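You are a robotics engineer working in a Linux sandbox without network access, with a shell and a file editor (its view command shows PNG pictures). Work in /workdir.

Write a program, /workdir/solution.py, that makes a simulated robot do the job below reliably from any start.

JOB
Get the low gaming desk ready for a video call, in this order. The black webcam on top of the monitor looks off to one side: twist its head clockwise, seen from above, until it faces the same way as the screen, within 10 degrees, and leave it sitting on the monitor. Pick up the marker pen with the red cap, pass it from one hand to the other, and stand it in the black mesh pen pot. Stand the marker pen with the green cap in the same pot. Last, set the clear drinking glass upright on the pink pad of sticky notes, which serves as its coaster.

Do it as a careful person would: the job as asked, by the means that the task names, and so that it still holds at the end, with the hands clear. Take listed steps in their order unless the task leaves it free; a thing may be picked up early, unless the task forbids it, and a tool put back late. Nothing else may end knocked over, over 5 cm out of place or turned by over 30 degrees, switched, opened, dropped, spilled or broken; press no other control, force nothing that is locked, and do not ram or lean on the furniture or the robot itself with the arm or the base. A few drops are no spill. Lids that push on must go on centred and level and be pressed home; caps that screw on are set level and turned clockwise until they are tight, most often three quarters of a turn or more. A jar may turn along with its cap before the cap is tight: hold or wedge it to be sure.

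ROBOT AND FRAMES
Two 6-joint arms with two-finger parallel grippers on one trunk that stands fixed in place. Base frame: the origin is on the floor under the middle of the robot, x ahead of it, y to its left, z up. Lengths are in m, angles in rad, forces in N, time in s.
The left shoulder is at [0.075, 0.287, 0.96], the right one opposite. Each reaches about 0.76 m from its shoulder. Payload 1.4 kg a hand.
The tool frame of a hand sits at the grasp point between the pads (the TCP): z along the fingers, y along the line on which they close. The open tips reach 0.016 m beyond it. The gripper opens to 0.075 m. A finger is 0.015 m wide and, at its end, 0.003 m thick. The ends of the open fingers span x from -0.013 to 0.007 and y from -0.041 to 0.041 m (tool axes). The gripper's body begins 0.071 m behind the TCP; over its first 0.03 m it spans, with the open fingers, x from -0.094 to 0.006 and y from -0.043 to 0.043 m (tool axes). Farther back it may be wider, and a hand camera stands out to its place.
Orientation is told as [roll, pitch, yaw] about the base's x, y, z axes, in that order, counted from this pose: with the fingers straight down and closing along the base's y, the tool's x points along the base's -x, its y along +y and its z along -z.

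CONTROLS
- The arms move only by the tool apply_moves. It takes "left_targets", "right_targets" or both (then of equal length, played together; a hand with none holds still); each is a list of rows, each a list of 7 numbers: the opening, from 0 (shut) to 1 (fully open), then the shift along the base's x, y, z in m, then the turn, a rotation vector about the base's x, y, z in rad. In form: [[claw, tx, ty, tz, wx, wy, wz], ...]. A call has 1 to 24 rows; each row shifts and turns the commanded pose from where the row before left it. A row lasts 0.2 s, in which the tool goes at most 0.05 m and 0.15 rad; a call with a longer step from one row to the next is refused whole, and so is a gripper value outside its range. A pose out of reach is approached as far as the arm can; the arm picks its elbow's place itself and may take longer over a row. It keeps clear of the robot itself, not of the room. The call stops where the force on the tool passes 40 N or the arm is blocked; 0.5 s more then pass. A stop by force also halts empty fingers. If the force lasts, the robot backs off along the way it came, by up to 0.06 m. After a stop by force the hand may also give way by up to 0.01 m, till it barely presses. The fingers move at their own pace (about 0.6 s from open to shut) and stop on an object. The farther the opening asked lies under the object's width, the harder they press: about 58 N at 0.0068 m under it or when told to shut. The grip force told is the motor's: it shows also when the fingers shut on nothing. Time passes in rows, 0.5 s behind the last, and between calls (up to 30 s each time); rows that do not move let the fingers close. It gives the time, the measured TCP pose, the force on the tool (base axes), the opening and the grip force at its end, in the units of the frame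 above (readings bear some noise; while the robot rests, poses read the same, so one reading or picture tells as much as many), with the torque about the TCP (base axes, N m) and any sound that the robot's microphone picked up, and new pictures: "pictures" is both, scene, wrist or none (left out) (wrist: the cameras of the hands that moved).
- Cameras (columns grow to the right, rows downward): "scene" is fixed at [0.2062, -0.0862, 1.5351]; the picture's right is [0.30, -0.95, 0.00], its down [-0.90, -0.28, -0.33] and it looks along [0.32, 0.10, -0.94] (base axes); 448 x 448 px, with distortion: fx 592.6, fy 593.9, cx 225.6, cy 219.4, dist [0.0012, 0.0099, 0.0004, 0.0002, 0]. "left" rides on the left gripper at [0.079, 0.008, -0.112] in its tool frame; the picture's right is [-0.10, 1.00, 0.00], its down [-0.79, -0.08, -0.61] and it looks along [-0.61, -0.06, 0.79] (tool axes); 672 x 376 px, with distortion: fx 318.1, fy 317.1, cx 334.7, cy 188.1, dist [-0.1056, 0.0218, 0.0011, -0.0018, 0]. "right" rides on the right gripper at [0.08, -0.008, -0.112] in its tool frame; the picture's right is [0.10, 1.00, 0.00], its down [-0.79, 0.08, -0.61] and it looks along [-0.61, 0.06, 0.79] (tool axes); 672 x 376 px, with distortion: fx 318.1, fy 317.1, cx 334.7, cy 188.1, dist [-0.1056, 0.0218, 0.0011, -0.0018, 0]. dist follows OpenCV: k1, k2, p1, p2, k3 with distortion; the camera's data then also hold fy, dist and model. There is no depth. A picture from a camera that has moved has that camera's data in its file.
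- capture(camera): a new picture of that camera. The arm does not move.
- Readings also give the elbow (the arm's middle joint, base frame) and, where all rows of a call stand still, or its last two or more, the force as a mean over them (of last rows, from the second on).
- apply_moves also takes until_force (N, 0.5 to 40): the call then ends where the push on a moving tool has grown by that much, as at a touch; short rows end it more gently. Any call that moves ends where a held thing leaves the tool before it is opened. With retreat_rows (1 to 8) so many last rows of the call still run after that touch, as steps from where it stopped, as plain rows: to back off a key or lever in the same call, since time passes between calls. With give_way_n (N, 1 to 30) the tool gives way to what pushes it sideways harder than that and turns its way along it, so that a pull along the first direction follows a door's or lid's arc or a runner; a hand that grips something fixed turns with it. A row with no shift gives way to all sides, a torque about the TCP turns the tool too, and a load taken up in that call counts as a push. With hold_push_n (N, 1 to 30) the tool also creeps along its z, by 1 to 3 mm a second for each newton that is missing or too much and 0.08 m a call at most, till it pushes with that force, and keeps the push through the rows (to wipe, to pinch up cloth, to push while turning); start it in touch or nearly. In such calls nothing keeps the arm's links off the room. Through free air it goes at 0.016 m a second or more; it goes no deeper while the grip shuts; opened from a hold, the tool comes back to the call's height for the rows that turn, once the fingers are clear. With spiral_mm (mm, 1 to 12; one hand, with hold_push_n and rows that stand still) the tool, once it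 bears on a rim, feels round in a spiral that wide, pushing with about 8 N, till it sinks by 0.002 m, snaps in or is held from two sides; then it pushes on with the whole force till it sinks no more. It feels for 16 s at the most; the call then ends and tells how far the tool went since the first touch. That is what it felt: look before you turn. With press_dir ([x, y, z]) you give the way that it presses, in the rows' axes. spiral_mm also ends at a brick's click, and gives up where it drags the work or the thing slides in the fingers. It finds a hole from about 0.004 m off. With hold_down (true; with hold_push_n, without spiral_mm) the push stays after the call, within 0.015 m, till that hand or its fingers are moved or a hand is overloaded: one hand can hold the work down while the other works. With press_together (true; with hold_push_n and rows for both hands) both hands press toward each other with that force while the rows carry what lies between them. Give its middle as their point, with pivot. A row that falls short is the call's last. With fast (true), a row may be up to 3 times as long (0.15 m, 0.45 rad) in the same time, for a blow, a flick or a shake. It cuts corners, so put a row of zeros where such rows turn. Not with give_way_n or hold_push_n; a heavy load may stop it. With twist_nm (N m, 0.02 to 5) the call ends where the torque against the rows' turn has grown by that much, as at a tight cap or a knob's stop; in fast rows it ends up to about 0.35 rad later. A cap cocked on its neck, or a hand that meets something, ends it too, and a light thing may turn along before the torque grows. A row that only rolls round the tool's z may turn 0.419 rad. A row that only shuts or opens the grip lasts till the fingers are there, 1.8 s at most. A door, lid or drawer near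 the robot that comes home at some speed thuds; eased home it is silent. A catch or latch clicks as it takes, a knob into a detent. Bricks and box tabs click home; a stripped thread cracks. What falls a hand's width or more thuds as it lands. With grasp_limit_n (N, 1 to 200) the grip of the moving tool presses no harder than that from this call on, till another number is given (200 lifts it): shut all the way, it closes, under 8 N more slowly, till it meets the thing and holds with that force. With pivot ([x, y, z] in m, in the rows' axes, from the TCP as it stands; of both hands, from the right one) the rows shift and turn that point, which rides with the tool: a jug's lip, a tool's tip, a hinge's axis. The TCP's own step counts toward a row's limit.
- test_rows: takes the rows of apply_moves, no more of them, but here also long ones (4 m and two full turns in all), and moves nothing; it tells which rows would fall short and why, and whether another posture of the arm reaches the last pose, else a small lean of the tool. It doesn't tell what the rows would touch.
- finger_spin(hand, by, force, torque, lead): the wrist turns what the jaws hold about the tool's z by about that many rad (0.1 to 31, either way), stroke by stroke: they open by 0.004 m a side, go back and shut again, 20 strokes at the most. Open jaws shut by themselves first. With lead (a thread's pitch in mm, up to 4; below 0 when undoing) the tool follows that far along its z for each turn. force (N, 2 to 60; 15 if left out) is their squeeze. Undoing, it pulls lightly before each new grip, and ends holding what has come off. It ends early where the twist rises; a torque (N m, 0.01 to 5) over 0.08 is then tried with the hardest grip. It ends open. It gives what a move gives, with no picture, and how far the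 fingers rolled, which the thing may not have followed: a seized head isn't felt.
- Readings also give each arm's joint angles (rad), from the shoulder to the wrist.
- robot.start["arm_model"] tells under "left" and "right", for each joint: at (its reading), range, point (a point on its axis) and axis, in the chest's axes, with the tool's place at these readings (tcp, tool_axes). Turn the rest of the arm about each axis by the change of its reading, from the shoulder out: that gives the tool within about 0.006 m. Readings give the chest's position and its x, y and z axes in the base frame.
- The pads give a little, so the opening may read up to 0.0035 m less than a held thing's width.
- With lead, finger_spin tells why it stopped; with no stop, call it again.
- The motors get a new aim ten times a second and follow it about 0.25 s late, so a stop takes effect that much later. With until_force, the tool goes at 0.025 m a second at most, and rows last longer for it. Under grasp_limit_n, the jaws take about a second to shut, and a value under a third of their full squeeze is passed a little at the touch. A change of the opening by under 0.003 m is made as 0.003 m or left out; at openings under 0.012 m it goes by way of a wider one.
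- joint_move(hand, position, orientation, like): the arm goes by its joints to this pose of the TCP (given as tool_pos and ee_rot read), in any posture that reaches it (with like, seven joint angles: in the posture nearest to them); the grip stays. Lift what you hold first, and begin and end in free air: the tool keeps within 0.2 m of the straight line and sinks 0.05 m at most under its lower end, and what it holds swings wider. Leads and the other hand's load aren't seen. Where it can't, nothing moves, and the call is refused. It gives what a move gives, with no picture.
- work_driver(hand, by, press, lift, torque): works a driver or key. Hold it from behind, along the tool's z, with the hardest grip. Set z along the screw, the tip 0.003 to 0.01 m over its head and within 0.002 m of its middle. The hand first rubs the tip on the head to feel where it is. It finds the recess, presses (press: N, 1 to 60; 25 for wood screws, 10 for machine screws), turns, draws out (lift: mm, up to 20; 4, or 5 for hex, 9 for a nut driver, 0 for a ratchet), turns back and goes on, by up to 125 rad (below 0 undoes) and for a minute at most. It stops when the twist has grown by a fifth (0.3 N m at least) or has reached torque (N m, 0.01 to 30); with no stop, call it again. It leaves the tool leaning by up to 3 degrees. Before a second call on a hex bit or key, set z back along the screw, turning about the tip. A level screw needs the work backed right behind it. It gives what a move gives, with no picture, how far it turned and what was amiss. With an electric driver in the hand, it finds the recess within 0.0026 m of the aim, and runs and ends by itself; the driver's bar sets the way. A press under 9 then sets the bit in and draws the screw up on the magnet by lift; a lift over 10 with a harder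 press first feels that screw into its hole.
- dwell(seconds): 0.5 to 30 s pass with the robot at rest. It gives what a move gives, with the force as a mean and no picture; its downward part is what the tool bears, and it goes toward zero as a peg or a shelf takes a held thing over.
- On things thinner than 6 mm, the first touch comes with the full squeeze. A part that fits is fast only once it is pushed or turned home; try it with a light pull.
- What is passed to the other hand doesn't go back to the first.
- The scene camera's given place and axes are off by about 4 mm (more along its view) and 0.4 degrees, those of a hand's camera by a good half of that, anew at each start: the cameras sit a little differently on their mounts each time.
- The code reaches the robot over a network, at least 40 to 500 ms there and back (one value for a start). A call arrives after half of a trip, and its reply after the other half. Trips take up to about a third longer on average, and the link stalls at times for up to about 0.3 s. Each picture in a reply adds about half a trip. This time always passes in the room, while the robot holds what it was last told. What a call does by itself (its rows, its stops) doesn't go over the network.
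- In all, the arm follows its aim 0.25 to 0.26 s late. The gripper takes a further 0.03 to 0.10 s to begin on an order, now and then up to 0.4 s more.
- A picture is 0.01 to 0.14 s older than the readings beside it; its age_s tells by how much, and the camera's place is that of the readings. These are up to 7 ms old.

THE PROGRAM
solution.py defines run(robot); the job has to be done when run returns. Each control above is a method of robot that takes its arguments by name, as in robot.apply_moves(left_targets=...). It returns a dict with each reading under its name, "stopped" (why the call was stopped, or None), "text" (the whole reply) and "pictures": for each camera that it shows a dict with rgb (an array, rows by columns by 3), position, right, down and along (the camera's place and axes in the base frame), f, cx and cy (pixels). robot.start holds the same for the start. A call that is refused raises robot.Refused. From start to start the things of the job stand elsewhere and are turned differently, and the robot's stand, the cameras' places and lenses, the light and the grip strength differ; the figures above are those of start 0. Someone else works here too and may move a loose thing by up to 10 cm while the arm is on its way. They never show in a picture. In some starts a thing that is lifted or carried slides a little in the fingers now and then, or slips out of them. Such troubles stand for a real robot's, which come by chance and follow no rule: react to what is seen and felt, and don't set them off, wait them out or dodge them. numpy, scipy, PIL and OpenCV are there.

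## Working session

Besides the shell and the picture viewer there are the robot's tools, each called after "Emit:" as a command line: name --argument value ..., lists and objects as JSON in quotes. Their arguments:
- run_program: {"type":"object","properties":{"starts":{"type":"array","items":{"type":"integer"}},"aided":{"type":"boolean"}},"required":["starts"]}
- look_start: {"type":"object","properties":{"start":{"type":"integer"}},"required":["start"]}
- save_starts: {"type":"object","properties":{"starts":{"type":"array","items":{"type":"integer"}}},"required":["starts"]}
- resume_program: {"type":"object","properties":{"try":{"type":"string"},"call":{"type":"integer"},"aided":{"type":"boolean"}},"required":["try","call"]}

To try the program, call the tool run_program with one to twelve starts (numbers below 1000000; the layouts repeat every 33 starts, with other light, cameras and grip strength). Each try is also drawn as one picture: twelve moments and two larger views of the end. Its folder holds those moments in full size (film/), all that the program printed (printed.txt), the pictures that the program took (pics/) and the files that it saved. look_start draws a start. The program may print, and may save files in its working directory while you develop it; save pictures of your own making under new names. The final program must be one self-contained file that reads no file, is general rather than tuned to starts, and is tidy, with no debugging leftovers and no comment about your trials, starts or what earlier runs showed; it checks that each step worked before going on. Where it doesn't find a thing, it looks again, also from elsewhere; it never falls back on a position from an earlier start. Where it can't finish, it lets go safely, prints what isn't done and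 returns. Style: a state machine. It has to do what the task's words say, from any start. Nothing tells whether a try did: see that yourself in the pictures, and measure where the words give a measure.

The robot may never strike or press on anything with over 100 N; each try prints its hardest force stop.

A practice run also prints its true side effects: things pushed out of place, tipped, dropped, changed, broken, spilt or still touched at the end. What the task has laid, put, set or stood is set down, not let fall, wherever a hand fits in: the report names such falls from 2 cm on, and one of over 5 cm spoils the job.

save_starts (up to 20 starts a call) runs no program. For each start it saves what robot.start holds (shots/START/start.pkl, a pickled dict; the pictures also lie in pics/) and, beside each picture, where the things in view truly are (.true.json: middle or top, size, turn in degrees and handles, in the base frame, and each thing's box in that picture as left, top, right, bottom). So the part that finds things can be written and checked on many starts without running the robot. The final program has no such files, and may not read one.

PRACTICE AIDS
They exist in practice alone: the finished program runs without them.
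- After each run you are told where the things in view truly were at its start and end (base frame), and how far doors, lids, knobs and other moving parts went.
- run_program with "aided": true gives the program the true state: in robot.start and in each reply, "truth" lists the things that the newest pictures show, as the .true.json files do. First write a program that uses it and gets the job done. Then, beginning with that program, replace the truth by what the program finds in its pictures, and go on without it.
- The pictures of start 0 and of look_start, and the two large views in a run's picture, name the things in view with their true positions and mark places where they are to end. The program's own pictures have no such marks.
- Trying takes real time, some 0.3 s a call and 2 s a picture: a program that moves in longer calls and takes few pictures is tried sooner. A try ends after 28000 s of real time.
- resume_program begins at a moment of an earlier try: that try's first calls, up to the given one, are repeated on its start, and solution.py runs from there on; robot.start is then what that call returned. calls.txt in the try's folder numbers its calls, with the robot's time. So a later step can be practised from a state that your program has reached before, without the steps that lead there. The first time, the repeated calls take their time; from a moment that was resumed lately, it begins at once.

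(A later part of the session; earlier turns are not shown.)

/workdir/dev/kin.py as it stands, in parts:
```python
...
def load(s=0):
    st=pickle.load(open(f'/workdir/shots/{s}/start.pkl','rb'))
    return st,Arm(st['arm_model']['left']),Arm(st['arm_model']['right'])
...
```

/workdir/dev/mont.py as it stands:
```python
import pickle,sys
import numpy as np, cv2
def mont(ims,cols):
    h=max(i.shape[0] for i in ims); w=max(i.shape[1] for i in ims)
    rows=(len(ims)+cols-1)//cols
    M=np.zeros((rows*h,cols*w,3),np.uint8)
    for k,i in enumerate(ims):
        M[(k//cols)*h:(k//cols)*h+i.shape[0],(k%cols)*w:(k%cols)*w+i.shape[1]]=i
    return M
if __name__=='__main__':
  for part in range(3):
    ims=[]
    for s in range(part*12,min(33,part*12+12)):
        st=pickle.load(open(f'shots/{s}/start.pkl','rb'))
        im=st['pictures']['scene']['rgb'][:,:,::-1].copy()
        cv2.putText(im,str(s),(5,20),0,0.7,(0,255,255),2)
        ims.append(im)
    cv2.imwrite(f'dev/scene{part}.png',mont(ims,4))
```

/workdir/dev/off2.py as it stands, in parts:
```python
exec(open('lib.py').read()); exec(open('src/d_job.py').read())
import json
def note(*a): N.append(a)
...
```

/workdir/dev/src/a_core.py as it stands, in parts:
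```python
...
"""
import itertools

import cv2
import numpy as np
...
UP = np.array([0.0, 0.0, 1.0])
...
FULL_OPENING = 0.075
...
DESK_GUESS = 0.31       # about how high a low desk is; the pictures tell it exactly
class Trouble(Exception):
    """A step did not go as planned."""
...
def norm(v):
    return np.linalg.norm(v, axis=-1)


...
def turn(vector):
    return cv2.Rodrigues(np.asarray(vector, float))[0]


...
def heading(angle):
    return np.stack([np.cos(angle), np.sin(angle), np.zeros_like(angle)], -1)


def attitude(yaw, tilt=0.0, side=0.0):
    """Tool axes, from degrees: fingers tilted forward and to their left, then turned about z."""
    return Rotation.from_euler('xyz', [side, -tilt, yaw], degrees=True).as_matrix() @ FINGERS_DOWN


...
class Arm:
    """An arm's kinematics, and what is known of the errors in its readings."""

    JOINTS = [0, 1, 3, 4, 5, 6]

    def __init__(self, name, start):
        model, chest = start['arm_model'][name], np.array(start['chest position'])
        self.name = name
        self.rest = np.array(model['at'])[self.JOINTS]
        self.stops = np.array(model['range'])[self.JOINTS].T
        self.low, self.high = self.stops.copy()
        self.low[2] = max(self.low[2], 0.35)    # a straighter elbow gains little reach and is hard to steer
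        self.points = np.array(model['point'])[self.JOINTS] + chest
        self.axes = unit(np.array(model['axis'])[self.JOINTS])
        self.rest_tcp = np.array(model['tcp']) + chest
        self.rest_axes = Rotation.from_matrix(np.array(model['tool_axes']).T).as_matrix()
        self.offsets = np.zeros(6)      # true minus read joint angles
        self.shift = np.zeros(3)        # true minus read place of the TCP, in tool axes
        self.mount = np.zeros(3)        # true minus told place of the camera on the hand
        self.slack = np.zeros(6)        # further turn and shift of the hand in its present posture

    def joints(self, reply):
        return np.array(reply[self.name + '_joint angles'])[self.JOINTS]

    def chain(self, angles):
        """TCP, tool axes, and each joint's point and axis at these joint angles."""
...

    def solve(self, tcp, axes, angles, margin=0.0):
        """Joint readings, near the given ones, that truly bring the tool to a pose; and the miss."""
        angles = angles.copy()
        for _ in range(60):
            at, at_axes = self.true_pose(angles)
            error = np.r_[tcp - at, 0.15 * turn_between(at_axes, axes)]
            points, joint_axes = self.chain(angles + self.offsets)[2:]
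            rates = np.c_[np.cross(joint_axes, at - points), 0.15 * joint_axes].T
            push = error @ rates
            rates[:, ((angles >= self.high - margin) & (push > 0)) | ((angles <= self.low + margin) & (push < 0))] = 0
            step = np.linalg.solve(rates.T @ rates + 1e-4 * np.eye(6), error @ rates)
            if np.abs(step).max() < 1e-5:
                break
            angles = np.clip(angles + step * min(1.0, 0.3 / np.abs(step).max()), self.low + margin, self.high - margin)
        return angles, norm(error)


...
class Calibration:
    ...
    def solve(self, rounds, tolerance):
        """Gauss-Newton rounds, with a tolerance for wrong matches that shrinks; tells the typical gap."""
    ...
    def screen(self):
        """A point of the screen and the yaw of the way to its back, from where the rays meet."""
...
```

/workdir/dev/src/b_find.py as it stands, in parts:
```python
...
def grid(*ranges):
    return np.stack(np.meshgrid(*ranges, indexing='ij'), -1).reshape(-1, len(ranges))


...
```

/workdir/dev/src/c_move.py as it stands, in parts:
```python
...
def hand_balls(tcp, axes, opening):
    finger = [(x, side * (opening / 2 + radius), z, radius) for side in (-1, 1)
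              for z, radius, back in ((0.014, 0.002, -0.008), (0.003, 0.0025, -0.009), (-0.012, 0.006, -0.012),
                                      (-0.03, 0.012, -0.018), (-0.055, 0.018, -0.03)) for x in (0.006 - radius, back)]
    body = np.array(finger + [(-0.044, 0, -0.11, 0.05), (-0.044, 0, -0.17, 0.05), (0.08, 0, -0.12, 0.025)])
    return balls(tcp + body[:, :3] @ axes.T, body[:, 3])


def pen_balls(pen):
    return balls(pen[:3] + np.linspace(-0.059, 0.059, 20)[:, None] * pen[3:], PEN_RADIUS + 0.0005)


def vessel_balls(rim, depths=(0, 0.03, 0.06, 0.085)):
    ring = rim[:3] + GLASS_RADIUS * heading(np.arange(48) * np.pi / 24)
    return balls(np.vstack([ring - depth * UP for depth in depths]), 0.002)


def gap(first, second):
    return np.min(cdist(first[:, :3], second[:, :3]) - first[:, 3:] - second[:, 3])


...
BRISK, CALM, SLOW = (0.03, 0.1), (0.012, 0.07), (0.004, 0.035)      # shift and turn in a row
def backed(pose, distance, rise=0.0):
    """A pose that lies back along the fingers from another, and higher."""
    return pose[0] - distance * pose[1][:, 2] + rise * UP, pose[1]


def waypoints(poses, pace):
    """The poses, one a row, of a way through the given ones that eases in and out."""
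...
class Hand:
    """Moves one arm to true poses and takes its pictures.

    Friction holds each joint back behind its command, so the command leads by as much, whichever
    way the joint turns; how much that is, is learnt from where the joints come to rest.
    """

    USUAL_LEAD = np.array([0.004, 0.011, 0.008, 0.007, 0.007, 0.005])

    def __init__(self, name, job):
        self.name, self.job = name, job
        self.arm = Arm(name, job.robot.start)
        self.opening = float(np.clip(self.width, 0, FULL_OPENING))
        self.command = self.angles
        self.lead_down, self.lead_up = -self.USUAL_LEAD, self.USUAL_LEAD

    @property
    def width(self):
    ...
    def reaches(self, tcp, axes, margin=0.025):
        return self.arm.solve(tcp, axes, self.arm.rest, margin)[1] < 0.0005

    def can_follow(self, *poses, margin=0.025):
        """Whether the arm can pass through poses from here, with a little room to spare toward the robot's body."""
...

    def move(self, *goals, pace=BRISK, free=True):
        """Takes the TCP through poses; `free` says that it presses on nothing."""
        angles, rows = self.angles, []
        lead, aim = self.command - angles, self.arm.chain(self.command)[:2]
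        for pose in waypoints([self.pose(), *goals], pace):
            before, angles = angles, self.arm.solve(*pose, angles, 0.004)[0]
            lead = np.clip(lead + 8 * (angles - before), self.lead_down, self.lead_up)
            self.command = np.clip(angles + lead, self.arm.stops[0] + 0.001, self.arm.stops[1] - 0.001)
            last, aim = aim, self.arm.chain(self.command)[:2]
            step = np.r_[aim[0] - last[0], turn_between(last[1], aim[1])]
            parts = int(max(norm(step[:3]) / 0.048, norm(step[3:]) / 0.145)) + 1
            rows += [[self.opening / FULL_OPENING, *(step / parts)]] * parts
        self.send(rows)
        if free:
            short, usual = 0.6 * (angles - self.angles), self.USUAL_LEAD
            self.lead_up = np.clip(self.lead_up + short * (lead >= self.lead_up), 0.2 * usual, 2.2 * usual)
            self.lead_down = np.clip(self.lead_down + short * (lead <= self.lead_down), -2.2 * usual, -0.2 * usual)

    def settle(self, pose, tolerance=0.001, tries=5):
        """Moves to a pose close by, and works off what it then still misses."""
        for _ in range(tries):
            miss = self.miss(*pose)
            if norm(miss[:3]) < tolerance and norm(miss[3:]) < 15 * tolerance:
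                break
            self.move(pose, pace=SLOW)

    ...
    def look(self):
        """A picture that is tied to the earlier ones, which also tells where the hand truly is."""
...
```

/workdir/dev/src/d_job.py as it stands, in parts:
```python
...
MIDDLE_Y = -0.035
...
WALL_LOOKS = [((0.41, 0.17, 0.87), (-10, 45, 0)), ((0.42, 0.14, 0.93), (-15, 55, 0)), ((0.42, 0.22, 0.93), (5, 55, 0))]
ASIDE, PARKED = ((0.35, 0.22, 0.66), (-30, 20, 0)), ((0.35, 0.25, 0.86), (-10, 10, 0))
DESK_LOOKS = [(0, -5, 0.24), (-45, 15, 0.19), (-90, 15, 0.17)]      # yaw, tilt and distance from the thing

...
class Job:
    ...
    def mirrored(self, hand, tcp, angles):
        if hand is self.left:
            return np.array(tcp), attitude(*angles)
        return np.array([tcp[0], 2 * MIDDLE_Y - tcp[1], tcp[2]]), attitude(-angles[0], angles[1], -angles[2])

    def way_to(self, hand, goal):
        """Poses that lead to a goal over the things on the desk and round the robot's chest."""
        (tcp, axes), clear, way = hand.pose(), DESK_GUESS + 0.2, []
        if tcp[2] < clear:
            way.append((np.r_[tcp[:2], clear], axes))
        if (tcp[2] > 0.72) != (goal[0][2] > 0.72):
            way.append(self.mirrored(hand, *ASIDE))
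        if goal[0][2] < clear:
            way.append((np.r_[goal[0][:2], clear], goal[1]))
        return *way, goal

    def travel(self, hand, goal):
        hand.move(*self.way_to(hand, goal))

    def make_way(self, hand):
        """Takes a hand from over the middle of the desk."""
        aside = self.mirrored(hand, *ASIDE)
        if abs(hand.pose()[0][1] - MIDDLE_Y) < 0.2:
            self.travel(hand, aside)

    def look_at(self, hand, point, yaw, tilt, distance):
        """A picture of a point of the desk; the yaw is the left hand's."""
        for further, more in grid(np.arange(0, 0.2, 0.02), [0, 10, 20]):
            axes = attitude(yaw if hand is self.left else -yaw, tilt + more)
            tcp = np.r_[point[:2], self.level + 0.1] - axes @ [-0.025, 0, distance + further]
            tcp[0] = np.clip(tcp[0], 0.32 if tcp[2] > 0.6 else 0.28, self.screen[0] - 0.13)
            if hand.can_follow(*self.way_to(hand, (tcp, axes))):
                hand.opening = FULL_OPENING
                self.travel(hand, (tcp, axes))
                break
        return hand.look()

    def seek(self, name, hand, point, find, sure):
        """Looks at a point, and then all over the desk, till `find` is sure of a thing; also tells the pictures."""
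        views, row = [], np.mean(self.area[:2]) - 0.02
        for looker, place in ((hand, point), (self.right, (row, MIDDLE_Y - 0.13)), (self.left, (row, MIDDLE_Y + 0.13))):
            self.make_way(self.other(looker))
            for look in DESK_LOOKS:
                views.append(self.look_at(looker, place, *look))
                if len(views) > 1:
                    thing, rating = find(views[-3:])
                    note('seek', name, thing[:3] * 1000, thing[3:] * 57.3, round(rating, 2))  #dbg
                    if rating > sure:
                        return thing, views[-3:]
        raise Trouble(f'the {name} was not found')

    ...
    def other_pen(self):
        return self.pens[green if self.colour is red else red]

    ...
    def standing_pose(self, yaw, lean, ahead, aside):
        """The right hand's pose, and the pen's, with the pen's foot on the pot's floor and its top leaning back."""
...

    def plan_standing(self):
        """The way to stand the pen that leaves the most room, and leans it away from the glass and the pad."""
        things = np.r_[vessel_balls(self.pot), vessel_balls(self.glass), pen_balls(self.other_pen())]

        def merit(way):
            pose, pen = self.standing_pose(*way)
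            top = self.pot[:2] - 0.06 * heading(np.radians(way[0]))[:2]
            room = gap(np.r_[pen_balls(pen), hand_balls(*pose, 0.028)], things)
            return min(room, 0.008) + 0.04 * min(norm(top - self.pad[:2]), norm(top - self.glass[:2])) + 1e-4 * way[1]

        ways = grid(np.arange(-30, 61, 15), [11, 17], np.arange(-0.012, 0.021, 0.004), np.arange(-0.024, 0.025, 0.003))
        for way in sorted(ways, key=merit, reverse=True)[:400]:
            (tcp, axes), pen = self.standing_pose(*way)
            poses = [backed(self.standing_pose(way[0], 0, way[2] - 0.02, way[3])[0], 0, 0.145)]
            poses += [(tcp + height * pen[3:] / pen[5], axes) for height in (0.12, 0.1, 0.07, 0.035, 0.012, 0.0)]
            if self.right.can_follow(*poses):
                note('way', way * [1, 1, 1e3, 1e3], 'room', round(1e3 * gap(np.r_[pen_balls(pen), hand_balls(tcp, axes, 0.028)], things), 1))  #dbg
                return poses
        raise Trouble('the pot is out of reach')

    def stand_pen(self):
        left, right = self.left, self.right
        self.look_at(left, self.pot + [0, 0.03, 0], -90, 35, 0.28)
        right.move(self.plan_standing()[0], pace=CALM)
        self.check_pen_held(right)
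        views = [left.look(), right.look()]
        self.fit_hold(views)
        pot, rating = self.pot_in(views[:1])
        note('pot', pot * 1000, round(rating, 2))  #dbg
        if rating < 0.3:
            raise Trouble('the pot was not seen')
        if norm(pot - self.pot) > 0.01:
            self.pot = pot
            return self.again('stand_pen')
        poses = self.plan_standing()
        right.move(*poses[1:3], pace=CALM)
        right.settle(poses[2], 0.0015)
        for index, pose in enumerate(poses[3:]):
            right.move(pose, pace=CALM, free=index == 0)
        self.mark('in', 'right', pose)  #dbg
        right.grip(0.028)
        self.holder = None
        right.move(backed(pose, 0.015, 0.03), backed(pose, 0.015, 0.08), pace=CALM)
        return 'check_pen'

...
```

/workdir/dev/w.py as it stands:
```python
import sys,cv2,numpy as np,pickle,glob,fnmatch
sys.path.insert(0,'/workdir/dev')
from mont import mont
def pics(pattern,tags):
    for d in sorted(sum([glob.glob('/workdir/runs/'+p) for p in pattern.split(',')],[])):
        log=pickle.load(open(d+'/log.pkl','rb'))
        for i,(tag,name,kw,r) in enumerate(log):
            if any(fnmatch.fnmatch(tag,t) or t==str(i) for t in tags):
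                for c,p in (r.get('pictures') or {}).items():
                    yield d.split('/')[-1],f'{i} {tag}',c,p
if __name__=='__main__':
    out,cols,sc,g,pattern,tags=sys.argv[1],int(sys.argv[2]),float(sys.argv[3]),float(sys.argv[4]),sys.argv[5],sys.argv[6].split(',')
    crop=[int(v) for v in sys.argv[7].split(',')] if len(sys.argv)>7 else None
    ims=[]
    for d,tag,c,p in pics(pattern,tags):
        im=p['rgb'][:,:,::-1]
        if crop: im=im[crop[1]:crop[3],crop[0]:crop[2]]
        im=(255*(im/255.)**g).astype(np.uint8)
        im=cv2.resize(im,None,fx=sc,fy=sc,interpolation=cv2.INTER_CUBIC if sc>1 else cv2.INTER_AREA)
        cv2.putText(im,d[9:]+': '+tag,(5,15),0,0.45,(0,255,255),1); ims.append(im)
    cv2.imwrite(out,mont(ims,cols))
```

```bash
cd /workdir/runs; for d in 014*; do echo $d; tail -32 $d/notes.txt | cut -c1-260; done
```

```text
014_start2
at l [403.9 100.6 416.1] w 33.1 g 0.1 miss [ 2.6 -0.3 -0.3 -0.4 -0.5  0.1] mar[380,-39,378] y-178 t69 mar[417,90,409] y-90 t0
up l [405.4 103.  453.6] w 15.9 g 27.2 mar[380,-39,378] y-178 t69 mar[413,91,446] y-90 t0
== pass_pen call 147
hold [ -1.3   0.    9.  -63.7] -> [ -3.8   0.3  10.2 -65.9] [0.45, 0.34, 0.84]
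take r [412.4 -25.  577.1] w 40.0 g 0.0 miss [ 0.2  0.1  0.2  0.  -0.2 -0. ] mar[380,-39,378] y-178 t69 mar[420,4,544] y-91 t46
taken r [411.7 -25.3 575.9] w 19.1 g 26.6 mar[380,-39,378] y-178 t69 mar[419,4,544] y-91 t47
== stand_pen call 161
way [  0.  11.  16. -18.] room 5.4
hold [  10.6    0.    45.3 -164.9] -> [  10.7   -1.    45.5 -165.5] [0.5, 0.69]
pot [383.1 -31.8 406.2] 0.6
way [  0.  11.  16. -18.] room 5.4
in r [377.  -49.9 429. ] w 19.1 g 26.2 miss [ 0.2 -0.2  0.1 -0.5  0.1  0. ] mar[379,-35,378] y176 t70 mar[396,-53,385] y-178 t78
== check_pen call 179
check [383.2 -32.7 406.2] 0.51 [ 371.2  -51.3  382.3 -311.8   53.7  948.6] 0.53 0.78
checked r [342.  -32.4 573.7] w 74.5 g 0.0 mar[379,-35,378] y176 t70 mar[385,-52,378] y177 t68
== find_glass call 184
seek pad [ 394.2 -140.8  318.2] [0.6] 0.93
seek glass [391.5  93.9 400.2] [] 0.61
== pick_glass call 196
plan left [ 0. 30.  0.] [378.2  59.3 400.2] [ 0. 30.  0.]
near [390.   94.9 400.2] 0.51
gat l [386.6 133.1 393.2] w 16.2 g 0.0 miss [-0.6 -0.7  0.  -0.1 -0.  -0.1] pen[395,-37,357] y178 t0 tum[405,90,354] y-90 t0 sti[405,-145,313] y-90 t0
ggrip l [388.1 133.  393.5] w 5.2 g 28.6 miss [-2.1 -0.6 -0.3  0.   0.2 -0.1] pen[395,-37,357] y178 t0 tum[404,90,355] y-92 t0 sti[405,-145,313] y-90 t0
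gup l [374.3 138.6 401.7] w 5.2 g 27.8 miss [11.7 -6.2  6.6 -0.9 -1.5 -0.1] pen[395,-37,357] y178 t0 tum[388,99,361] y-92 t2 sti[405,-145,313] y-90 t0
== set_glass call 280
ghover l [369.1 101.3 406. ] w 5.2 g 28.3 miss [ 5.1 -4.5  2.2 -1.  -1.1  0.2] pen[395,-37,357] y178 t0 tum[382,62,365] y-92 t2 sti[405,-145,313] y-90 t0
glow l [365.8 103.4 396. ] w 5.2 g 28.5 miss [ 8.4 -6.6  3.2 -1.6 -2.1 -0.1] pen[395,-37,357] y178 t0 tum[379,63,356] y-92 t3 sti[405,-145,313] y-90 t0
TROUBLE the left hand was stopped (stopped in row 6 (left hand): the force on the tool passed its limit at 40 N (the readings are from after the stop); the commanded pose is now the measured one)
trouble l [368.4 102.8 396.9] w 5.2 g 29.0 mar[380,-35,378] y176 t70 mar[385,-52,378] y177 t68
trouble r [ 382.3 -109.6  660.7] w 74.5 g 0.1 mar[380,-35,378] y176 t70 mar[385,-52,378] y177 t68
trouble l [368.4 102.8 396.9] w 5.2 g 29.0 mar[380,-35,378] y176 t70 mar[385,-52,378] y177 t68
== give_up call 295
014_start7
way [-30.  11.  16.   9.] room 11.3
in r [262.4 -27.5 434.1] w 19.3 g 29.4 miss [-1.8 -0.1 -0.7 -0.   0.   0.1] mar[298,-38,385] y154 t79 mar[317,90,409] y-90 t0
== check_pen call 541
check [262.2 -38.7 409.7] 0.49 [ 252.9  -31.4  383.2 -387.6  137.8  911.5] 0.61 0.97
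checked r [277.7 -39.  577.3] w 74.8 g 0.0 mar[281,-35,377] y162 t65 mar[317,90,409] y-90 t0
== find_pen call 546
seek pen [293.4  92.8 410.9] [ -0.6 -57.3  -1.8] 1.03
== pick_pen call 553
near [ 293.2   91.9  410.9  -17.9 -999.3  -31.9] [0.96]
near [ 293.2   92.1  410.9  -19.9 -999.3  -31.7] [0.9]
at l [293.4  95.3 418.6] w 33.9 g 0.1 miss [-0.1  1.8 -0.5  0.3  0.2  0.2] mar[281,-35,377] y162 t65 mar[317,90,409] y-90 t0
up l [291.7  98.7 459.1] w 15.9 g 27.8 mar[281,-35,377] y162 t64 mar[313,92,450] y-90 t4
== pass_pen call 570
hold [ -0.2   0.    8.2 -63.3] -> [ -1.1  -0.1   7.7 -65. ] [0.45, 0.25, 0.62]
take r [344.1 -22.1 579.6] w 40.0 g 0.1 miss [ 0.7  0.4 -0.9  0.  -0.  -0.2] mar[281,-35,377] y162 t64 mar[368,10,543] y-90 t47
taken r [344.3 -21.1 579.5] w 19.3 g 28.2 mar[281,-35,377] y162 t64 mar[368,10,543] y-90 t47
== stand_pen call 583
way [-30.  11.   8.  24.] room 0.5
hold [  13.4    0.    45.8 -164.9] -> [  13.1   -1.3   48.1 -165. ] [0.74, 0.72]
pot [261.5 -39.6 409.7] 0.67
way [-30.  11.   8.  24.] room 0.5
in r [264.   -8.7 436.8] w 19.1 g 27.8 miss [-2.  -2.2 -0.9 -0.2  0.1 -0.1] mar[280,-37,377] y167 t64 mar[297,-17,384] y155 t78
== check_pen call 746
check [261.6 -38.8 409.7] 0.47 [ 252.1  -26.   383.3 -402.5  -72.6  912.5] 0.66 0.62
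checked r [277.1 -36.5 577.7] w 75.0 g 0.1 mar[280,-49,377] y-171 t67 mar[281,-30,377] y-168 t73
== find_glass call 751
seek pad [ 275.2 -140.9  321.7] [-0.8] 0.51
TROUBLE the right hand was stopped (right hand out of reach, approached as far as the arm can)
trouble l [317.2 177.2 628.7] w 74.8 g 0.1 mar[280,-49,377] y-171 t67 mar[281,-30,377] y-168 t73
trouble r [315.4  79.9 642.9] w 74.8 g 0.0 mar[280,-49,377] y-171 t67 mar[281,-30,377] y-168 t73
trouble l [317.2 177.2 628.7] w 74.8 g 0.1 mar[280,-49,377] y-171 t67 mar[281,-30,377] y-168 t73
== give_up call 763
```

```bash
cd /workdir/dev; cat > f.py <<'E'
import pickle,sys,glob,numpy as np
np.set_printoptions(precision=1,suppress=True,linewidth=200)
d=glob.glob('/workdir/runs/'+sys.argv[1])[0]; a,b=int(sys.argv[2]),int(sys.argv[3])
log=pickle.load(open(d+'/log.pkl','rb'))
for i,(tag,name,kw,r) in enumerate(log):
    if a<=i<=b and name=='apply_moves':
        for h in('left','right'):
            if h+'_targets' in kw:
                rows=np.array(kw[h+'_targets'])
                print(i,h[0],len(rows),'cmd',rows[:,1:4].sum(0)*1e3,'pos',np.array(r[h+'_tool_pos'])*1e3,'F',np.array(r[h+'_wrist_force']),'w',round(r[h+'_width']*1e3,1),'q',np.round(np.array(r[h+'_joint angles'])[[0,1,3,4,5,6]],3).tolist(),(r['stopped'] or '')[:30])
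E
python3 f.py '014_start2' 270 296; python3 w.py a.png 2 1 0.7 '014_start7' '752,753,754,755,756,757,758,759,760'
```

```text
270 l 8 cmd [ -4.    2.6 -61.3] pos [375.6 125.4 431.2] F [-0.6  0.8  4.3] w 16.2 q [0.557, 1.756, 1.646, -0.78, 1.805, 0.492] 
272 l 6 cmd [  8.    1.9 -11. ] pos [383.  124.5 419.4] F [-1.4  0.9  2.8] w 16.2 q [0.55, 1.799, 1.56, -0.731, 1.806, 0.485] 
273 l 6 cmd [  5.   -4.  -11.2] pos [388.7 121.1 408.6] F [-2.4  0.5  4. ] w 16.2 q [0.545, 1.845, 1.484, -0.707, 1.796, 0.476] 
274 l 6 cmd [  8.5   2.  -10.9] pos [396.8 122.4 397.6] F [0.3 0.3 4.5] w 16.2 q [0.534, 1.892, 1.395, -0.668, 1.799, 0.464] 
276 l 3 cmd [0. 0. 0.] pos [398.1 121.7 398. ] F [-0.7  0.   2.8] w 5.2 q [0.532, 1.892, 1.393, -0.67, 1.798, 0.463] 
278 l 6 cmd [  8.4 -10.1  24. ] pos [384.4 128.2 405.8] F [ 0.5  0.1 -5.8] w 5.2 q [0.538, 1.847, 1.48, -0.677, 1.801, 0.469] 
280 l 7 cmd [-10.2 -38.8   1.9] pos [377.7  89.6 410.2] F [ 2.2  0.2 -8.3] w 5.2 q [0.646, 1.833, 1.435, -0.602, 1.85, 0.562] 
283 r 9 cmd [ 23.6 182.5  -4.2] pos [ 383.8 -113.8  662.6] F [-4.2 -3.1  2.5] w 74.5 q [0.49, 1.117, 1.475, 0.635, 1.552, 0.188] 
285 l 5 cmd [-10.7   5.  -18.8] pos [372.3  92.  399.9] F [-3.3  3.4  9.4] w 5.2 q [0.648, 1.869, 1.4, -0.588, 1.845, 0.565] 
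286 l 6 cmd [8.3 0.2 3. ] pos [374.2  93.5 399.9] F [-4.7  1.9  6.5] w 5.2 q [0.642, 1.869, 1.395, -0.581, 1.848, 0.565] 
287 l 6 cmd [ 2.4 -5.2  2.3] pos [374.3  91.7 400.2] F [-3.9  2.9  9. ] w 5.2 q [0.648, 1.868, 1.388, -0.571, 1.85, 0.565] 
288 l 5 cmd [-1.5  2.1 -1.9] pos [375.4  92.6 400. ] F [-3.8  1.9  6.8] w 5.2 q [0.642, 1.869, 1.386, -0.569, 1.848, 0.565] 
289 l 5 cmd [ 1.  -3.1  1.8] pos [375.1  91.2 400.3] F [-2.4  0.9  6.6] w 5.2 q [0.646, 1.869, 1.384, -0.565, 1.85, 0.567] 
291 l 6 cmd [ -4.4   2.6 -15.3] pos [377.7  90.9 400.7] F [ 0.5 -0.1  2.6] w 5.2 q [0.648, 1.864, 1.351, -0.497, 1.857, 0.55] stopped in row 6 (left hand): 
```

View /workdir/dev/a.png

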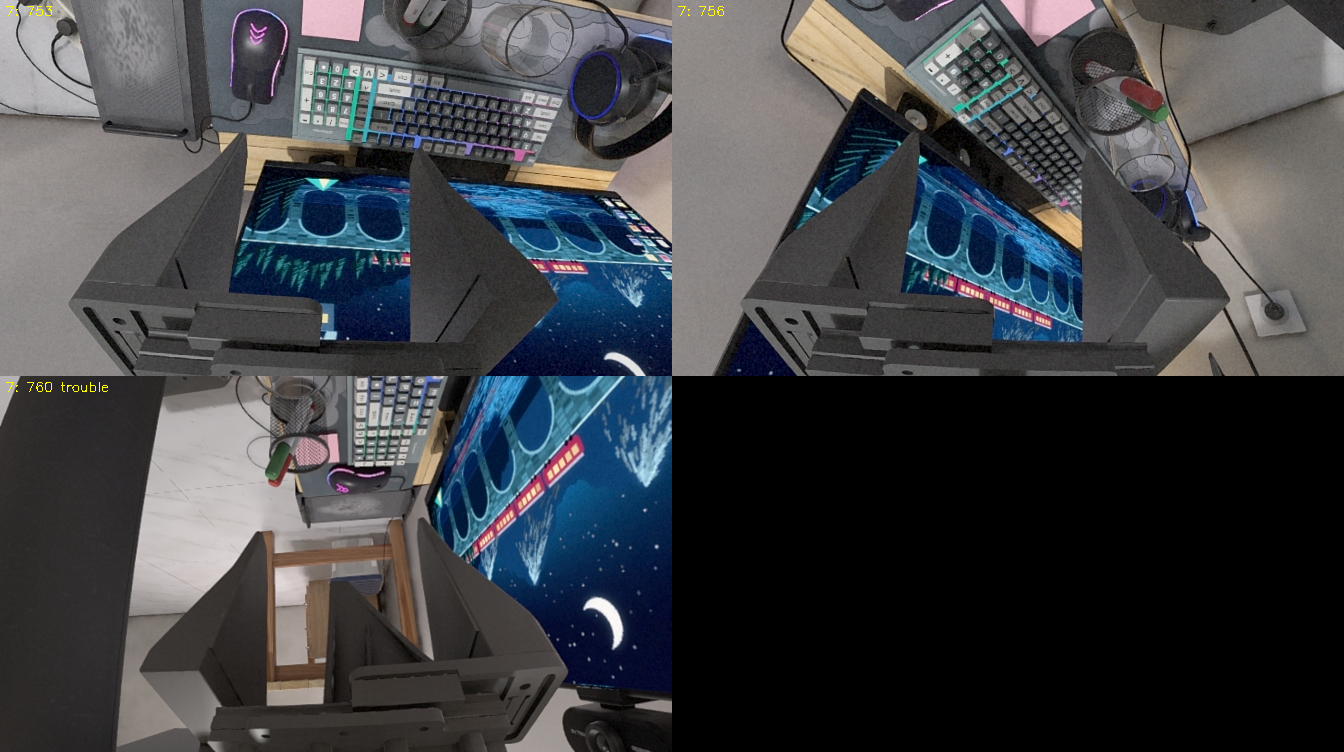

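```bash
cd /workdir/dev; cat > kp.py <<'E'
exec(open('lib.py').read())
np.set_printoptions(precision=3)
def rowsof(d):
    log=pickle.load(open(d+'/log.pkl','rb')); st=log[0][3]
    out=[]
    for h in('left','right'):
        a=Arm(h,st); a.low[2]=0; q=a.joints(st); p,R=a.chain(q)[:2]
        for i,(tag,name,kw,r) in enumerate(log):
            if name=='apply_moves' and h+'_targets' in kw:
                for row in kw[h+'_targets']:
                    p=p+row[1:4]; R=turn(row[4:])@R
                q=a.joints(r)
                if r['stopped'] or any('out of reach' in k for k in r):
                    qc=a.solve(p,R,q)[0]; out.append((h,i,qc,q,None,a)); p,R=a.chain(q)[:2]; continue
                qc,e=a.solve(p,R,q)
                t,Rt,P,A=a.chain(q); J=np.c_[np.cross(A,t-P),A]
                tau=J@np.r_[r[h+'_wrist_force'],r[h+'_wrist_torque']]
                out.append((h,i,qc,q,tau,a))
    return out
if __name__=='__main__':
  for d in ['014_start2','014_start7','012_start22']:
    o=rowsof('/workdir/runs/'+d)
    for h in('left','right'):
        D=np.array([x[2]-x[3] for x in o if x[0]==h and x[4] is not None]); T=np.array([x[4] for x in o if x[0]==h and x[4] is not None])
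        fits=[np.polyfit(D[:,j],-T[:,j],1) for j in range(6)]
        print(d,h,len(D),'kp',np.array([f[0] for f in fits]).round(1),'off',np.array([f[1] for f in fits]).round(2),'cor',np.array([np.corrcoef(D[:,j],-T[:,j])[0,1] for j in range(6)]).round(2))
  o=rowsof('/workdir/runs/014_start2')
  for h,i,qc,q,tau,a in o:
    if h=='left' and i>=270: print(i,(qc-q),None if tau is None else -tau)
  h,i,qc,q,tau,a=[x for x in o if x[1]==278][0]
  t,Rt,P,A=a.chain(q); print('torque per N at tcp',np.cross(A,t-P)@UP,'at glass',np.cross(A,t+[0,-0.038,0]-P)@UP); print(P,A,t)
E
python3 kp.py; grep -o '"name": "tumbler"[^}]*}' /workdir/shots/2/pics/000_scene.true.json | head -2
```

```text
014_start2 left 79 kp [ 41.7  21.1  26.9 -10.8  -1.2   8.7] off [-0.06 -0.08 -0.33 -0.37  0.03 -0.01] cor [ 0.46  0.43  0.43 -0.27 -0.04  0.41]
014_start2 right 50 kp [35.4 29.9 94.6 -5.4  2.8  8. ] off [-0.16 -0.14  0.07 -0.27  0.07 -0.02] cor [ 0.45  0.43  0.68 -0.07  0.08  0.39]
014_start7 left 65 kp [29.6 31.7 35.   8.1 -3.7 11.1] off [ 0.08 -0.18  0.07 -0.23 -0.01  0.03] cor [ 0.39  0.5   0.32  0.14 -0.17  0.59]
014_start7 right 45 kp [40.7 57.3 44.1 -6.7 -7.5  6.3] off [-0.02 -0.33 -0.39 -0.26  0.01  0.03] cor [ 0.71  0.78  0.34 -0.13 -0.31  0.48]
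012_start22 left 1 kp [   6.2   19.3 -101.3  266.4  -51.8    1.6] off [-0.04  0.26  0.32  0.05  0.01 -0.01] cor [nan nan nan nan nan nan]
012_start22 right 1 kp [-37.9  15.  122.3 -14.6  11.7   4.1] off [ 0.03  0.2   0.26  0.13 -0.04 -0.02] cor [nan nan nan nan nan nan]
270 [ 0.009  0.012 -0.01   0.013  0.013 -0.003] [ 0.157  0.985 -0.085  0.172 -0.12  -0.   ]
272 [ 0.001  0.012 -0.001 -0.003  0.012 -0.005] [ 0.114  0.122 -0.499 -0.095 -0.098 -0.041]
273 [-0.001  0.011 -0.003  0.001 -0.001 -0.007] [-0.184  0.212 -0.64  -0.11   0.006 -0.07 ]
274 [ 0.001  0.012 -0.002 -0.001  0.011 -0.004] [ 0.094  1.661  0.525  0.392 -0.12   0.065]
276 [ 0.003  0.012  0.     0.001  0.012 -0.003] [-0.104  0.682  0.031  0.114 -0.005 -0.023]
278 [ 0.006 -0.029  0.004 -0.028  0.006  0.002] [ 0.108 -1.84  -0.394 -0.41   0.005  0.052]
280 [ 0.007 -0.02  -0.004 -0.019  0.009  0.008] [ 0.456 -2.18  -0.176 -0.349 -0.055  0.123]
285 [ 0.005  0.011 -0.019 -0.039  0.001  0.008] [ 0.344  0.761 -1.248 -0.34  -0.277  0.112]
286 [ 0.004  0.007 -0.023 -0.046  0.011  0.01 ] [-0.412 -0.444 -1.704 -0.669  0.132  0.068]
287 [ 0.005  0.003 -0.021 -0.056  0.009  0.011] [-0.023  0.44  -1.457 -0.524 -0.087  0.187]
288 [ 0.004  0.007 -0.019 -0.058 -0.001  0.012] [-0.268 -0.023 -1.415 -0.585 -0.073  0.195]
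289 [ 0.006  0.002 -0.017 -0.062  0.     0.011] [-0.277  0.829 -0.646 -0.244 -0.027  0.128]
291 [ 0.004  0.066 -0.051 -0.113 -0.01   0.027] None
torque per N at tcp [ 0.    -0.347 -0.093 -0.079  0.016  0.001] at glass [ 0.    -0.366 -0.112 -0.098 -0.012  0.021]
[[0.06  0.3   0.919]
 [0.077 0.29  0.96 ]
 [0.295 0.159 0.888]
 [0.307 0.152 0.636]
 [0.367 0.117 0.589]
 [0.355 0.133 0.54 ]] [[ 0.     0.    -1.   ]
 [ 0.512  0.859  0.   ]
 [ 0.512  0.859 -0.   ]
 [ 0.512  0.859 -0.   ]
 [ 0.757 -0.452  0.472]
 [-0.512  0.039  0.858]] [0.384 0.128 0.405]
"name": "tumbler", "centre": [0.405, 0.09, 0.354], "size": [0.08, 0.078, 0.092], "yaw": -90.0, "tilt": 0, "foot_top_z": [0.308, 0.4], "box": [230, 227, 267, 264]}/workdir/dev/kp.py:25: RankWarning: Polyfit may be poorly conditioned
  fits=[np.polyfit(D[:,j],-T[:,j],1) for j in range(6)]
/workdir/dev/kp.py:25: RankWarning: Polyfit may be poorly conditioned
  fits=[np.polyfit(D[:,j],-T[:,j],1) for j in range(6)]
/workdir/dev/kp.py:25: RankWarning: Polyfit may be poorly conditioned
  fits=[np.polyfit(D[:,j],-T[:,j],1) for j in range(6)]
/workdir/dev/kp.py:25: RankWarning: Polyfit may be poorly conditioned
  fits=[np.polyfit(D[:,j],-T[:,j],1) for j in range(6)]
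/workdir/dev/kp.py:25: RankWarning: Polyfit may be poorly conditioned
  fits=[np.polyfit(D[:,j],-T[:,j],1) for j in range(6)]
/workdir/dev/kp.py:25: RankWarning: Polyfit may be poorly conditioned
  fits=[np.polyfit(D[:,j],-T[:,j],1) for j in range(6)]
numpy/lib/_function_base_impl.py:3057: RuntimeWarning: Degrees of freedom <= 0 for slice
  c = cov(x, y, rowvar, dtype=dtype)
numpy/lib/_function_base_impl.py:2914: RuntimeWarning: divide by zero encountered in divide
  c *= np.true_divide(1, fact)
numpy/lib/_function_base_impl.py:2914: RuntimeWarning: invalid value encountered in multiply
  c *= np.true_divide(1, fact)
/workdir/dev/kp.py:25: RankWarning: Polyfit may be poorly conditioned
  fits=[np.polyfit(D[:,j],-T[:,j],1) for j in range(6)]
/workdir/dev/kp.py:25: RankWarning: Polyfit may be poorly conditioned
  fits=[np.polyfit(D[:,j],-T[:,j],1) for j in range(6)]
/workdir/dev/kp.py:25: RankWarning: Polyfit may be poorly conditioned
  fits=[np.polyfit(D[:,j],-T[:,j],1) for j in range(6)]
/workdir/dev/kp.py:25: RankWarning: Polyfit may be poorly conditioned
  fits=[np.polyfit(D[:,j],-T[:,j],1) for j in range(6)]
/workdir/dev/kp.py:25: RankWarning: Polyfit may be poorly conditioned
  fits=[np.polyfit(D[:,j],-T[:,j],1) for j in range(6)]
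/workdir/dev/kp.py:25: RankWarning: Polyfit may be poorly conditioned
  fits=[np.polyfit(D[:,j],-T[:,j],1) for j in range(6)]
```

```bash
cd /workdir/dev; python3 - <<'E'
import pickle,json,glob
log=pickle.load(open('/workdir/runs/014_start7/log.pkl','rb'))
for i in range(756,760):
    tag,name,kw,r=log[i]; print(i,name,str(kw)[:300] if name=='test_rows' else '',r['text'][:330] if name!='capture' else '')
th={}
for f in glob.glob('/workdir/shots/7/pics/*.true.json'):
    for t in json.load(open(f))['things']: th.setdefault(t['name'],t)
for n,t in th.items(): print(n,t['centre'],t['size'])
print({tuple(pickle.load(open(f'/workdir/shots/{s}/start.pkl','rb'))['chest position']) for s in range(33)})
print([ (n,len(r)) for n,r in [(k,[1 for l in log if l[1]==k]) for k in('capture','apply_moves','test_rows')]], log[-4][3].get('clock'))
E
ls /workdir/runs/014_start2 /workdir/runs/014_start2/film
```

```text
756 capture  
757 test_rows {'right_targets': [[1.0, np.float64(0.0234019885041864), np.float64(0.29391582619695833), np.float64(0.06859882793230643), np.float64(-0.060981813891317835), np.float64(0.363658059036161), np.float64(-0.7698604051078263)]]} right hand would fall short: row 1 (row 1: the arm would meet the other arm; short by 0.008 m and 0.017 rad; no clear posture reaches the last pose from here; it does with the tool turned by [0.175, 0.192, 0.0] rad about the base axes)
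758 test_rows {'right_targets': [[1.0, np.float64(0.02355229247794499), np.float64(0.295521537583346), np.float64(0.06589246403556515), np.float64(0.011017464973757234), np.float64(0.20250371909198728), np.float64(-0.7787234719198842)]]} every row is in reach
759 apply_moves  clock: 427.2
left_tool_pos: [0.3356, 0.1712, 0.633]
left_ee_rot: [0.043, -0.652, -1.571]
left_wrist_force: [0.0, 0.7, -1.8]
left_wrist_torque: [-0.17, -0.07, 0.1]
left_width: 0.0748
left_gripper_force: 0.1
left_joint angles: [0.23, 0.944, 0.0, 2.337, -0.363, 0.949, -1.255]
left_elbow: [0.2881, 0.247, 1.1149]
right_tool_pos: [0.3
/workdir/runs/014_start2:
calls.txt
film
film.png
log.pkl
notes.txt
pics
printed.txt
solution.py

/workdir/runs/014_start2/film:
00_0s.png
01_29s.png
02_48s.png
03_83s.png
04_108s.png
05_130s.png
06_168s.png
07_202s.png
08_252s.png
09_315s.png
10_369s.png
11_411s.pngTraceback (most recent call last):
  File "<stdin>", line 8, in <module>
KeyError: 'size'
```

```bash
cd /workdir/dev; python3 - <<'E'
import pickle,json,glob
th={}
for f in glob.glob('/workdir/shots/7/pics/*.true.json'):
    for t in json.load(open(f))['things']: th.setdefault(t['name'],t)
for n,t in th.items(): print(n,t['centre'],t.get('size'))
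print({tuple(pickle.load(open(f'/workdir/shots/{s}/start.pkl','rb'))['chest position']) for s in range(33)})
log=pickle.load(open('/workdir/runs/014_start7/log.pkl','rb'))
print([ (n,len(r)) for n,r in [(k,[1 for l in log if l[1]==k]) for k in('capture','apply_moves','test_rows')]], log[-4][3].get('clock'))
print([v for k,v in log[759][3].items() if 'reach' in k])
E
cat /workdir/runs/014_start7/notes.txt | head -30 | cut -c1-200
```

```text
webcam head [0.513, 0.096, 0.739] None
marker pen [0.293, 0.09, 0.409] [0.135, 0.02, 0.018]
pen pot [0.29, -0.043, 0.357] [0.08, 0.08, 0.098]
tumbler [0.305, 0.09, 0.354] [0.08, 0.078, 0.092]
sticky notes [0.305, -0.145, 0.313] [0.076, 0.076, 0.01]
webcam [0.519, 0.096, 0.695] [0.04, 0.044, 0.05]
{(-0.0002, -0.0, 0.9599), (0.0002, -0.0001, 0.9601), (0.0, -0.0001, 0.96), (-0.0001, -0.0001, 0.96), (0.0, -0.0, 0.9599), (0.0, 0.0001, 0.9601), (-0.0001, 0.0001, 0.9602), (-0.0002, 0.0002, 0.9599), (0.0001, 0.0, 0.96), (-0.0001, 0.0001, 0.9601), (0.0001, -0.0001, 0.9601), (0.0, 0.0001, 0.96), (-0.0, -0.0001, 0.9598), (-0.0002, 0.0002, 0.9598), (0.0001, 0.0, 0.9599), (-0.0001, 0.0001, 0.96), (0.0, -0.0, 0.9601), (-0.0002, -0.0, 0.96), (-0.0001, 0.0, 0.96), (0.0001, 0.0001, 0.9601), (-0.0001, 0.0001, 0.9599), (0.0002, 0.0001, 0.9599), (0.0, -0.0, 0.96)}
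[('capture', 66), ('apply_moves', 111), ('test_rows', 585)] 427.2
['row 12 (row 12: the arm would meet the other arm; short by 0.004 m and 0.017 rad)']
== survey call 1
survey [472.2   7.2 535.1] [ 275.8 -140.7  324.5] 0.91 [263.  -39.3 409.7] 0.66 [279.6  93.1 403.7] [268.7  93.5 411.9] [292.5  93.6 412.1]
== find_webcam call 36
head [494.3  96.  737.8] 36.3 0.72 [0.67, 0.77]
head l [407.8  31.  850.6] w 74.8 g 0.1 web[514,95,739] now 38.2 web[520,95,695] y-90 t4
== twist_webcam call 41
head [495.   95.8 737.6] 37.7 0.5 [0.59, 0.75, -0.0, 0.65]
hgrip l [492.4  93.9 740.7] w 26.8 g 14.5 miss [ 1.1  0.7  0.9  0.  -0.2 -0.1] web[511,93,739] now 37.8 web[519,93,695] y-90 t1
== find_webcam call 58
head [493.3  92.8 737.3] -1.7 0.82 [0.8, 0.85]
head l [409.8  31.  851.1] w 75.0 g 0.0 web[512,92,739] now 0.4 web[519,92,695] y-92 t2
== find_pen call 63
seek pen [270.2  93.  410.4] [ -1.1 -57.3  -0.9] 0.99
== pick_pen call 69
near [ 270.1   91.2  410.4  -12.6 -999.8  -14.8] [1.04]
near [ 270.2   91.   410.4  -14.1 -999.8  -14.7] [1.01]
at l [269.   94.2 418. ] w 24.0 g 0.1 miss [-0.7  1.9 -0.5  0.1  0.1  0.1] mar[293,90,409] y-90 t0 mar[317,90,409] y-90 t0
up l [264.6  99.8 456.9] w 15.9 g 29.5 mar[284,94,448] y-90 t15 mar[317,90,409] y-90 t0
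== pass_pen call 85
hold [ -0.5   0.    7.5 -64.1] -> [  1.    0.3   5.  -65.3] [0.47, 0.21, 0.72]
take r [341.4 -19.4 575.6] w 39.9 g 0.1 miss [ 1.6  0.2  0.6  0.1 -0.1 -0.1] mar[366,12,541] y-90 t49 mar[317,90,409] y-90 t0
taken r [341.6 -19.6 575.5] w 19.3 g 30.0 mar[365,12,541] y-90 t49 mar[317,90,409] y-90 t0
== stand_pen call 100
way [-30.  11.  16.   6.] room 12.6
hold [  11.3    0.    45.7 -165.2] -> [   9.8   -1.7   46.8 -165.9] [0.67, 0.77]
pot [262.  -39.2 409.7] 0.77
way [-30.  11.  16.   9.] room 11.3
in r [262.4 -27.5 434.1] w 19.3 g 29.4 miss [-1.8 -0.1 -0.7 -0.   0.   0.1] mar[298,-38,385] y154 t79 mar[317,90,409] y-90 t0
== check_pen call 541
check [262.2 -38.7 409.7] 0.49 [ 252.9  -31.4  383.2 -387.6  137.8  911.5] 0.61 0.97
```

```bash
cd /workdir/dev; cp -r src src_014; python3 - <<'E'
import re
def sub(f,a,b):
    s=open(f).read(); assert s.count(a)==1,(f,a,s.count(a)); open(f,'w').write(s.replace(a,b))
A,C,D='src/a_core.py','src/c_move.py','src/d_job.py'
sub(A,"import itertools\n\n","")
sub(A,"        self.name = name\n        self.rest =","        self.name, self.chest = name, chest\n        self.rest =")
sub(A,'''    def solve(self, tcp, axes, angles, margin=0.0):''','''    def clears_chest(self, angles):
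        """Whether the forearm keeps off the ledge under the robot's chest."""
        x, _, z = (np.linspace(*self.chain(angles)[2][2:4], 20) - self.chest).T
        return np.hypot(np.maximum(x - 0.158, 0), np.maximum(np.abs(z + 0.118) - 0.022, 0)).min() > 0.054

    def sag(self, angles, offset):
        """How far each joint gives under a newton of weight that hangs at an offset from the TCP, in tool axes."""
        tcp, tool, points, axes = self.chain(angles)
        return np.cross(axes, tcp + tool @ offset - points) @ -UP / self.STIFFNESS

    def solve(self, tcp, axes, angles, margin=0.0):''')
sub(A,"    JOINTS = [0, 1, 3, 4, 5, 6]\n","    JOINTS = [0, 1, 3, 4, 5, 6]\n    STIFFNESS = np.array([80.0, 80.0, 80.0, 10.0, 10.0, 10.0])      # N m a rad\n")
sub(C,'''    whichever
''' if False else '''        self.lead_down, self.lead_up = -self.USUAL_LEAD, self.USUAL_LEAD
''','''        self.lead_down, self.lead_up = -self.USUAL_LEAD, self.USUAL_LEAD
        self.load, self.load_at = 0.0, np.zeros(3)      # the weight that the hand bears, and where, in tool axes
''')
sub(C,'''    way the joint turns; how much that is, is learnt from where the joints come to rest.
''','''    way the joint turns; how much that is, is learnt from where the joints come to rest. The
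    command also makes up for what the soft joints give under a load.
''')
sub(C,'''        return self.arm.solve(tcp, axes, self.arm.rest, margin)[1] < 0.0005
''','''        angles, miss = self.arm.solve(tcp, axes, self.arm.rest, margin)
        return miss < 0.0005 and self.arm.clears_chest(angles)
''')
sub(C,'''    def move(self, *goals, pace=BRISK, free=True):
        """Takes the TCP through poses; `free` says that it presses on nothing."""
        angles, rows = self.angles, []
        lead, aim = self.command - angles, self.arm.chain(self.command)[:2]
        for pose in waypoints([self.pose(), *goals], pace):
            before, angles = angles, self.arm.solve(*pose, angles, 0.004)[0]
            lead = np.clip(lead + 8 * (angles - before), self.lead_down, self.lead_up)
            self.command = np.clip(angles + lead, self.arm.stops[0] + 0.001, self.arm.stops[1] - 0.001)
''','''    def move(self, *goals, pace=BRISK, free=True, load=None):
        """Takes the TCP through poses, to bear `load` at their end; `free` says that it presses on nothing."""
        angles, rows, poses = self.angles, [], list(waypoints([self.pose(), *goals], pace))
        lead = self.command - angles + self.load * self.arm.sag(angles, self.load_at)
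        aim = self.arm.chain(self.command)[:2]
        for pose, self.load in zip(poses, np.linspace(self.load, self.load if load is None else load, len(poses))):
            before, angles = angles, self.arm.solve(*pose, angles, 0.004)[0]
            lead = np.clip(lead + 8 * (angles - before), self.lead_down, self.lead_up)
            self.command = np.clip(angles + lead - self.load * self.arm.sag(angles, self.load_at),
                                   self.arm.stops[0] + 0.001, self.arm.stops[1] - 0.001)
''')
# ---- job
sub(D,'''ASIDE, PARKED = ((0.35, 0.22, 0.66), (-30, 20, 0)), ((0.35, 0.25, 0.86), (-10, 10, 0))
''','''PARKED = (0.35, 0.25, 0.86), (-10, 10, 0)
''')
sub(D,'''    def way_to(self, hand, goal):''','''    def aside(self, hand):
        side = 1 if hand is self.left else -1
        return np.array([0.35, 0.29 * side, 0.66]), attitude(-30 * side, 20)

    def way_to(self, hand, goal):''')
sub(D,"            way.append(self.mirrored(hand, *ASIDE))","            way.append(self.aside(hand))")
sub(D,'''        aside = self.mirrored(hand, *ASIDE)
        if abs(hand.pose()[0][1] - MIDDLE_Y) < 0.2:
            self.travel(hand, aside)
''','''        tcp = hand.pose()[0]
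        if abs(tcp[1]) < 0.24 or tcp[2] < DESK_GUESS + 0.2:
            self.travel(hand, self.aside(hand))
''')
s=open(D).read()
a=s.index("    def look_at(");b=s.index("    def seek(")
s=s[:a]+'''    def look_at(self, hand, point, yaw, tilt, distance):
        """A picture of a point of the desk, from as near to the given side, tilt and distance as the arm gets."""
        yaw, target = yaw if hand is self.left else -yaw, np.r_[point[:2], self.level + 0.1]
        shifts = grid(np.arange(-0.1, 0.11, 0.02), [0.0], np.arange(0, 0.2, 0.02))
        for shift in shifts[np.argsort(norm(shifts), kind='stable')]:
            tcp = target - attitude(yaw, tilt) @ [-0.025, 0, distance] + shift
            sight = target - tcp
            pose = tcp, attitude(yaw, np.degrees(np.arctan2(sight @ heading(np.radians(yaw)), -sight[2]) - 0.025 / distance))
            front = np.max(hand_balls(*pose, FULL_OPENING) @ [1, 0, 0, 1])
            if front < self.screen[0] - 0.03 and hand.can_follow(*self.way_to(hand, pose)):
                hand.opening = FULL_OPENING
                self.travel(hand, pose)
                break
        return hand.look()

'''+s[b:]
a=s.index("    def plan_standing(");b=s.index("    def stand_pen(")
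s=s[:a]+'''    def way_into_pot(self, yaw, lean, ahead, aside):
        """The hand's and the pen's poses on the way down: upright over the pot, and leaning ever more within it."""
        for height, share in ((0.145, 0), (0.1, 0), (0.07, 0.3), (0.035, 0.7), (0.012, 1), (0.0, 1)):
            pose, pen = self.standing_pose(yaw, share * lean, ahead - height * np.tan(np.radians(lean)), aside)
            yield backed(pose, 0, height), pen + np.r_[height * UP, 0, 0, 0]

    def plan_standing(self):
        """The way to stand the pen that leaves the most room, and leans it away from the glass and the pad."""
        things = np.r_[vessel_balls(self.pot), vessel_balls(self.glass), pen_balls(self.other_pen())]

        def room(pose, pen):
            return gap(np.r_[pen_balls(pen), hand_balls(*pose, 0.028)], things)

        def merit(way, places):
            top = self.pot[:2] - 0.06 * heading(np.radians(way[0]))[:2]
            return min(0.008, *(room(*place) for place in places)) + 1e-4 * way[1] \\
                + 0.04 * min(norm(top - self.pad[:2]), norm(top - self.glass[:2]))

        ways = grid(np.arange(-30, 61, 15), [11, 17], np.arange(-0.012, 0.021, 0.004), np.arange(-0.024, 0.025, 0.003))
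        ways = sorted(ways, key=lambda way: -merit(way, [self.standing_pose(*way)]))[:400]
        for way in sorted(ways, key=lambda way: -merit(way, self.way_into_pot(*way))):
            poses = [pose for pose, _ in self.way_into_pot(*way)]
            if self.right.can_follow(*poses):
                note('way', way * [1, 1, 1e3, 1e3], 'room', [round(1e3 * room(*p), 1).item() for p in self.way_into_pot(*way)])  #dbg
                return poses
        raise Trouble('the pot is out of reach')

'''+s[b:]
s=s.replace('''        right.move(*poses[1:3], pace=CALM)
        right.settle(poses[2], 0.0015)
        for index, pose in enumerate(poses[3:]):
''','''        right.move(*poses[:2], pace=CALM)
        right.settle(poses[1], 0.0015)
        for index, pose in enumerate(poses[2:]):
''')
open(D,'w').write(s)
E
grep -n "ASIDE" src/*.py off2.py
```

```text
src/d_job.py:504:            self.travel(hand, self.mirrored(hand, *ASIDE))
off2.py:31:        e=rng.standard_normal(9)*Calibration.ARM_SPREAD*k; h.arm.offsets,h.arm.shift=e[:6],e[6:]; put(j,h,j.mirrored(h,*ASIDE))
```

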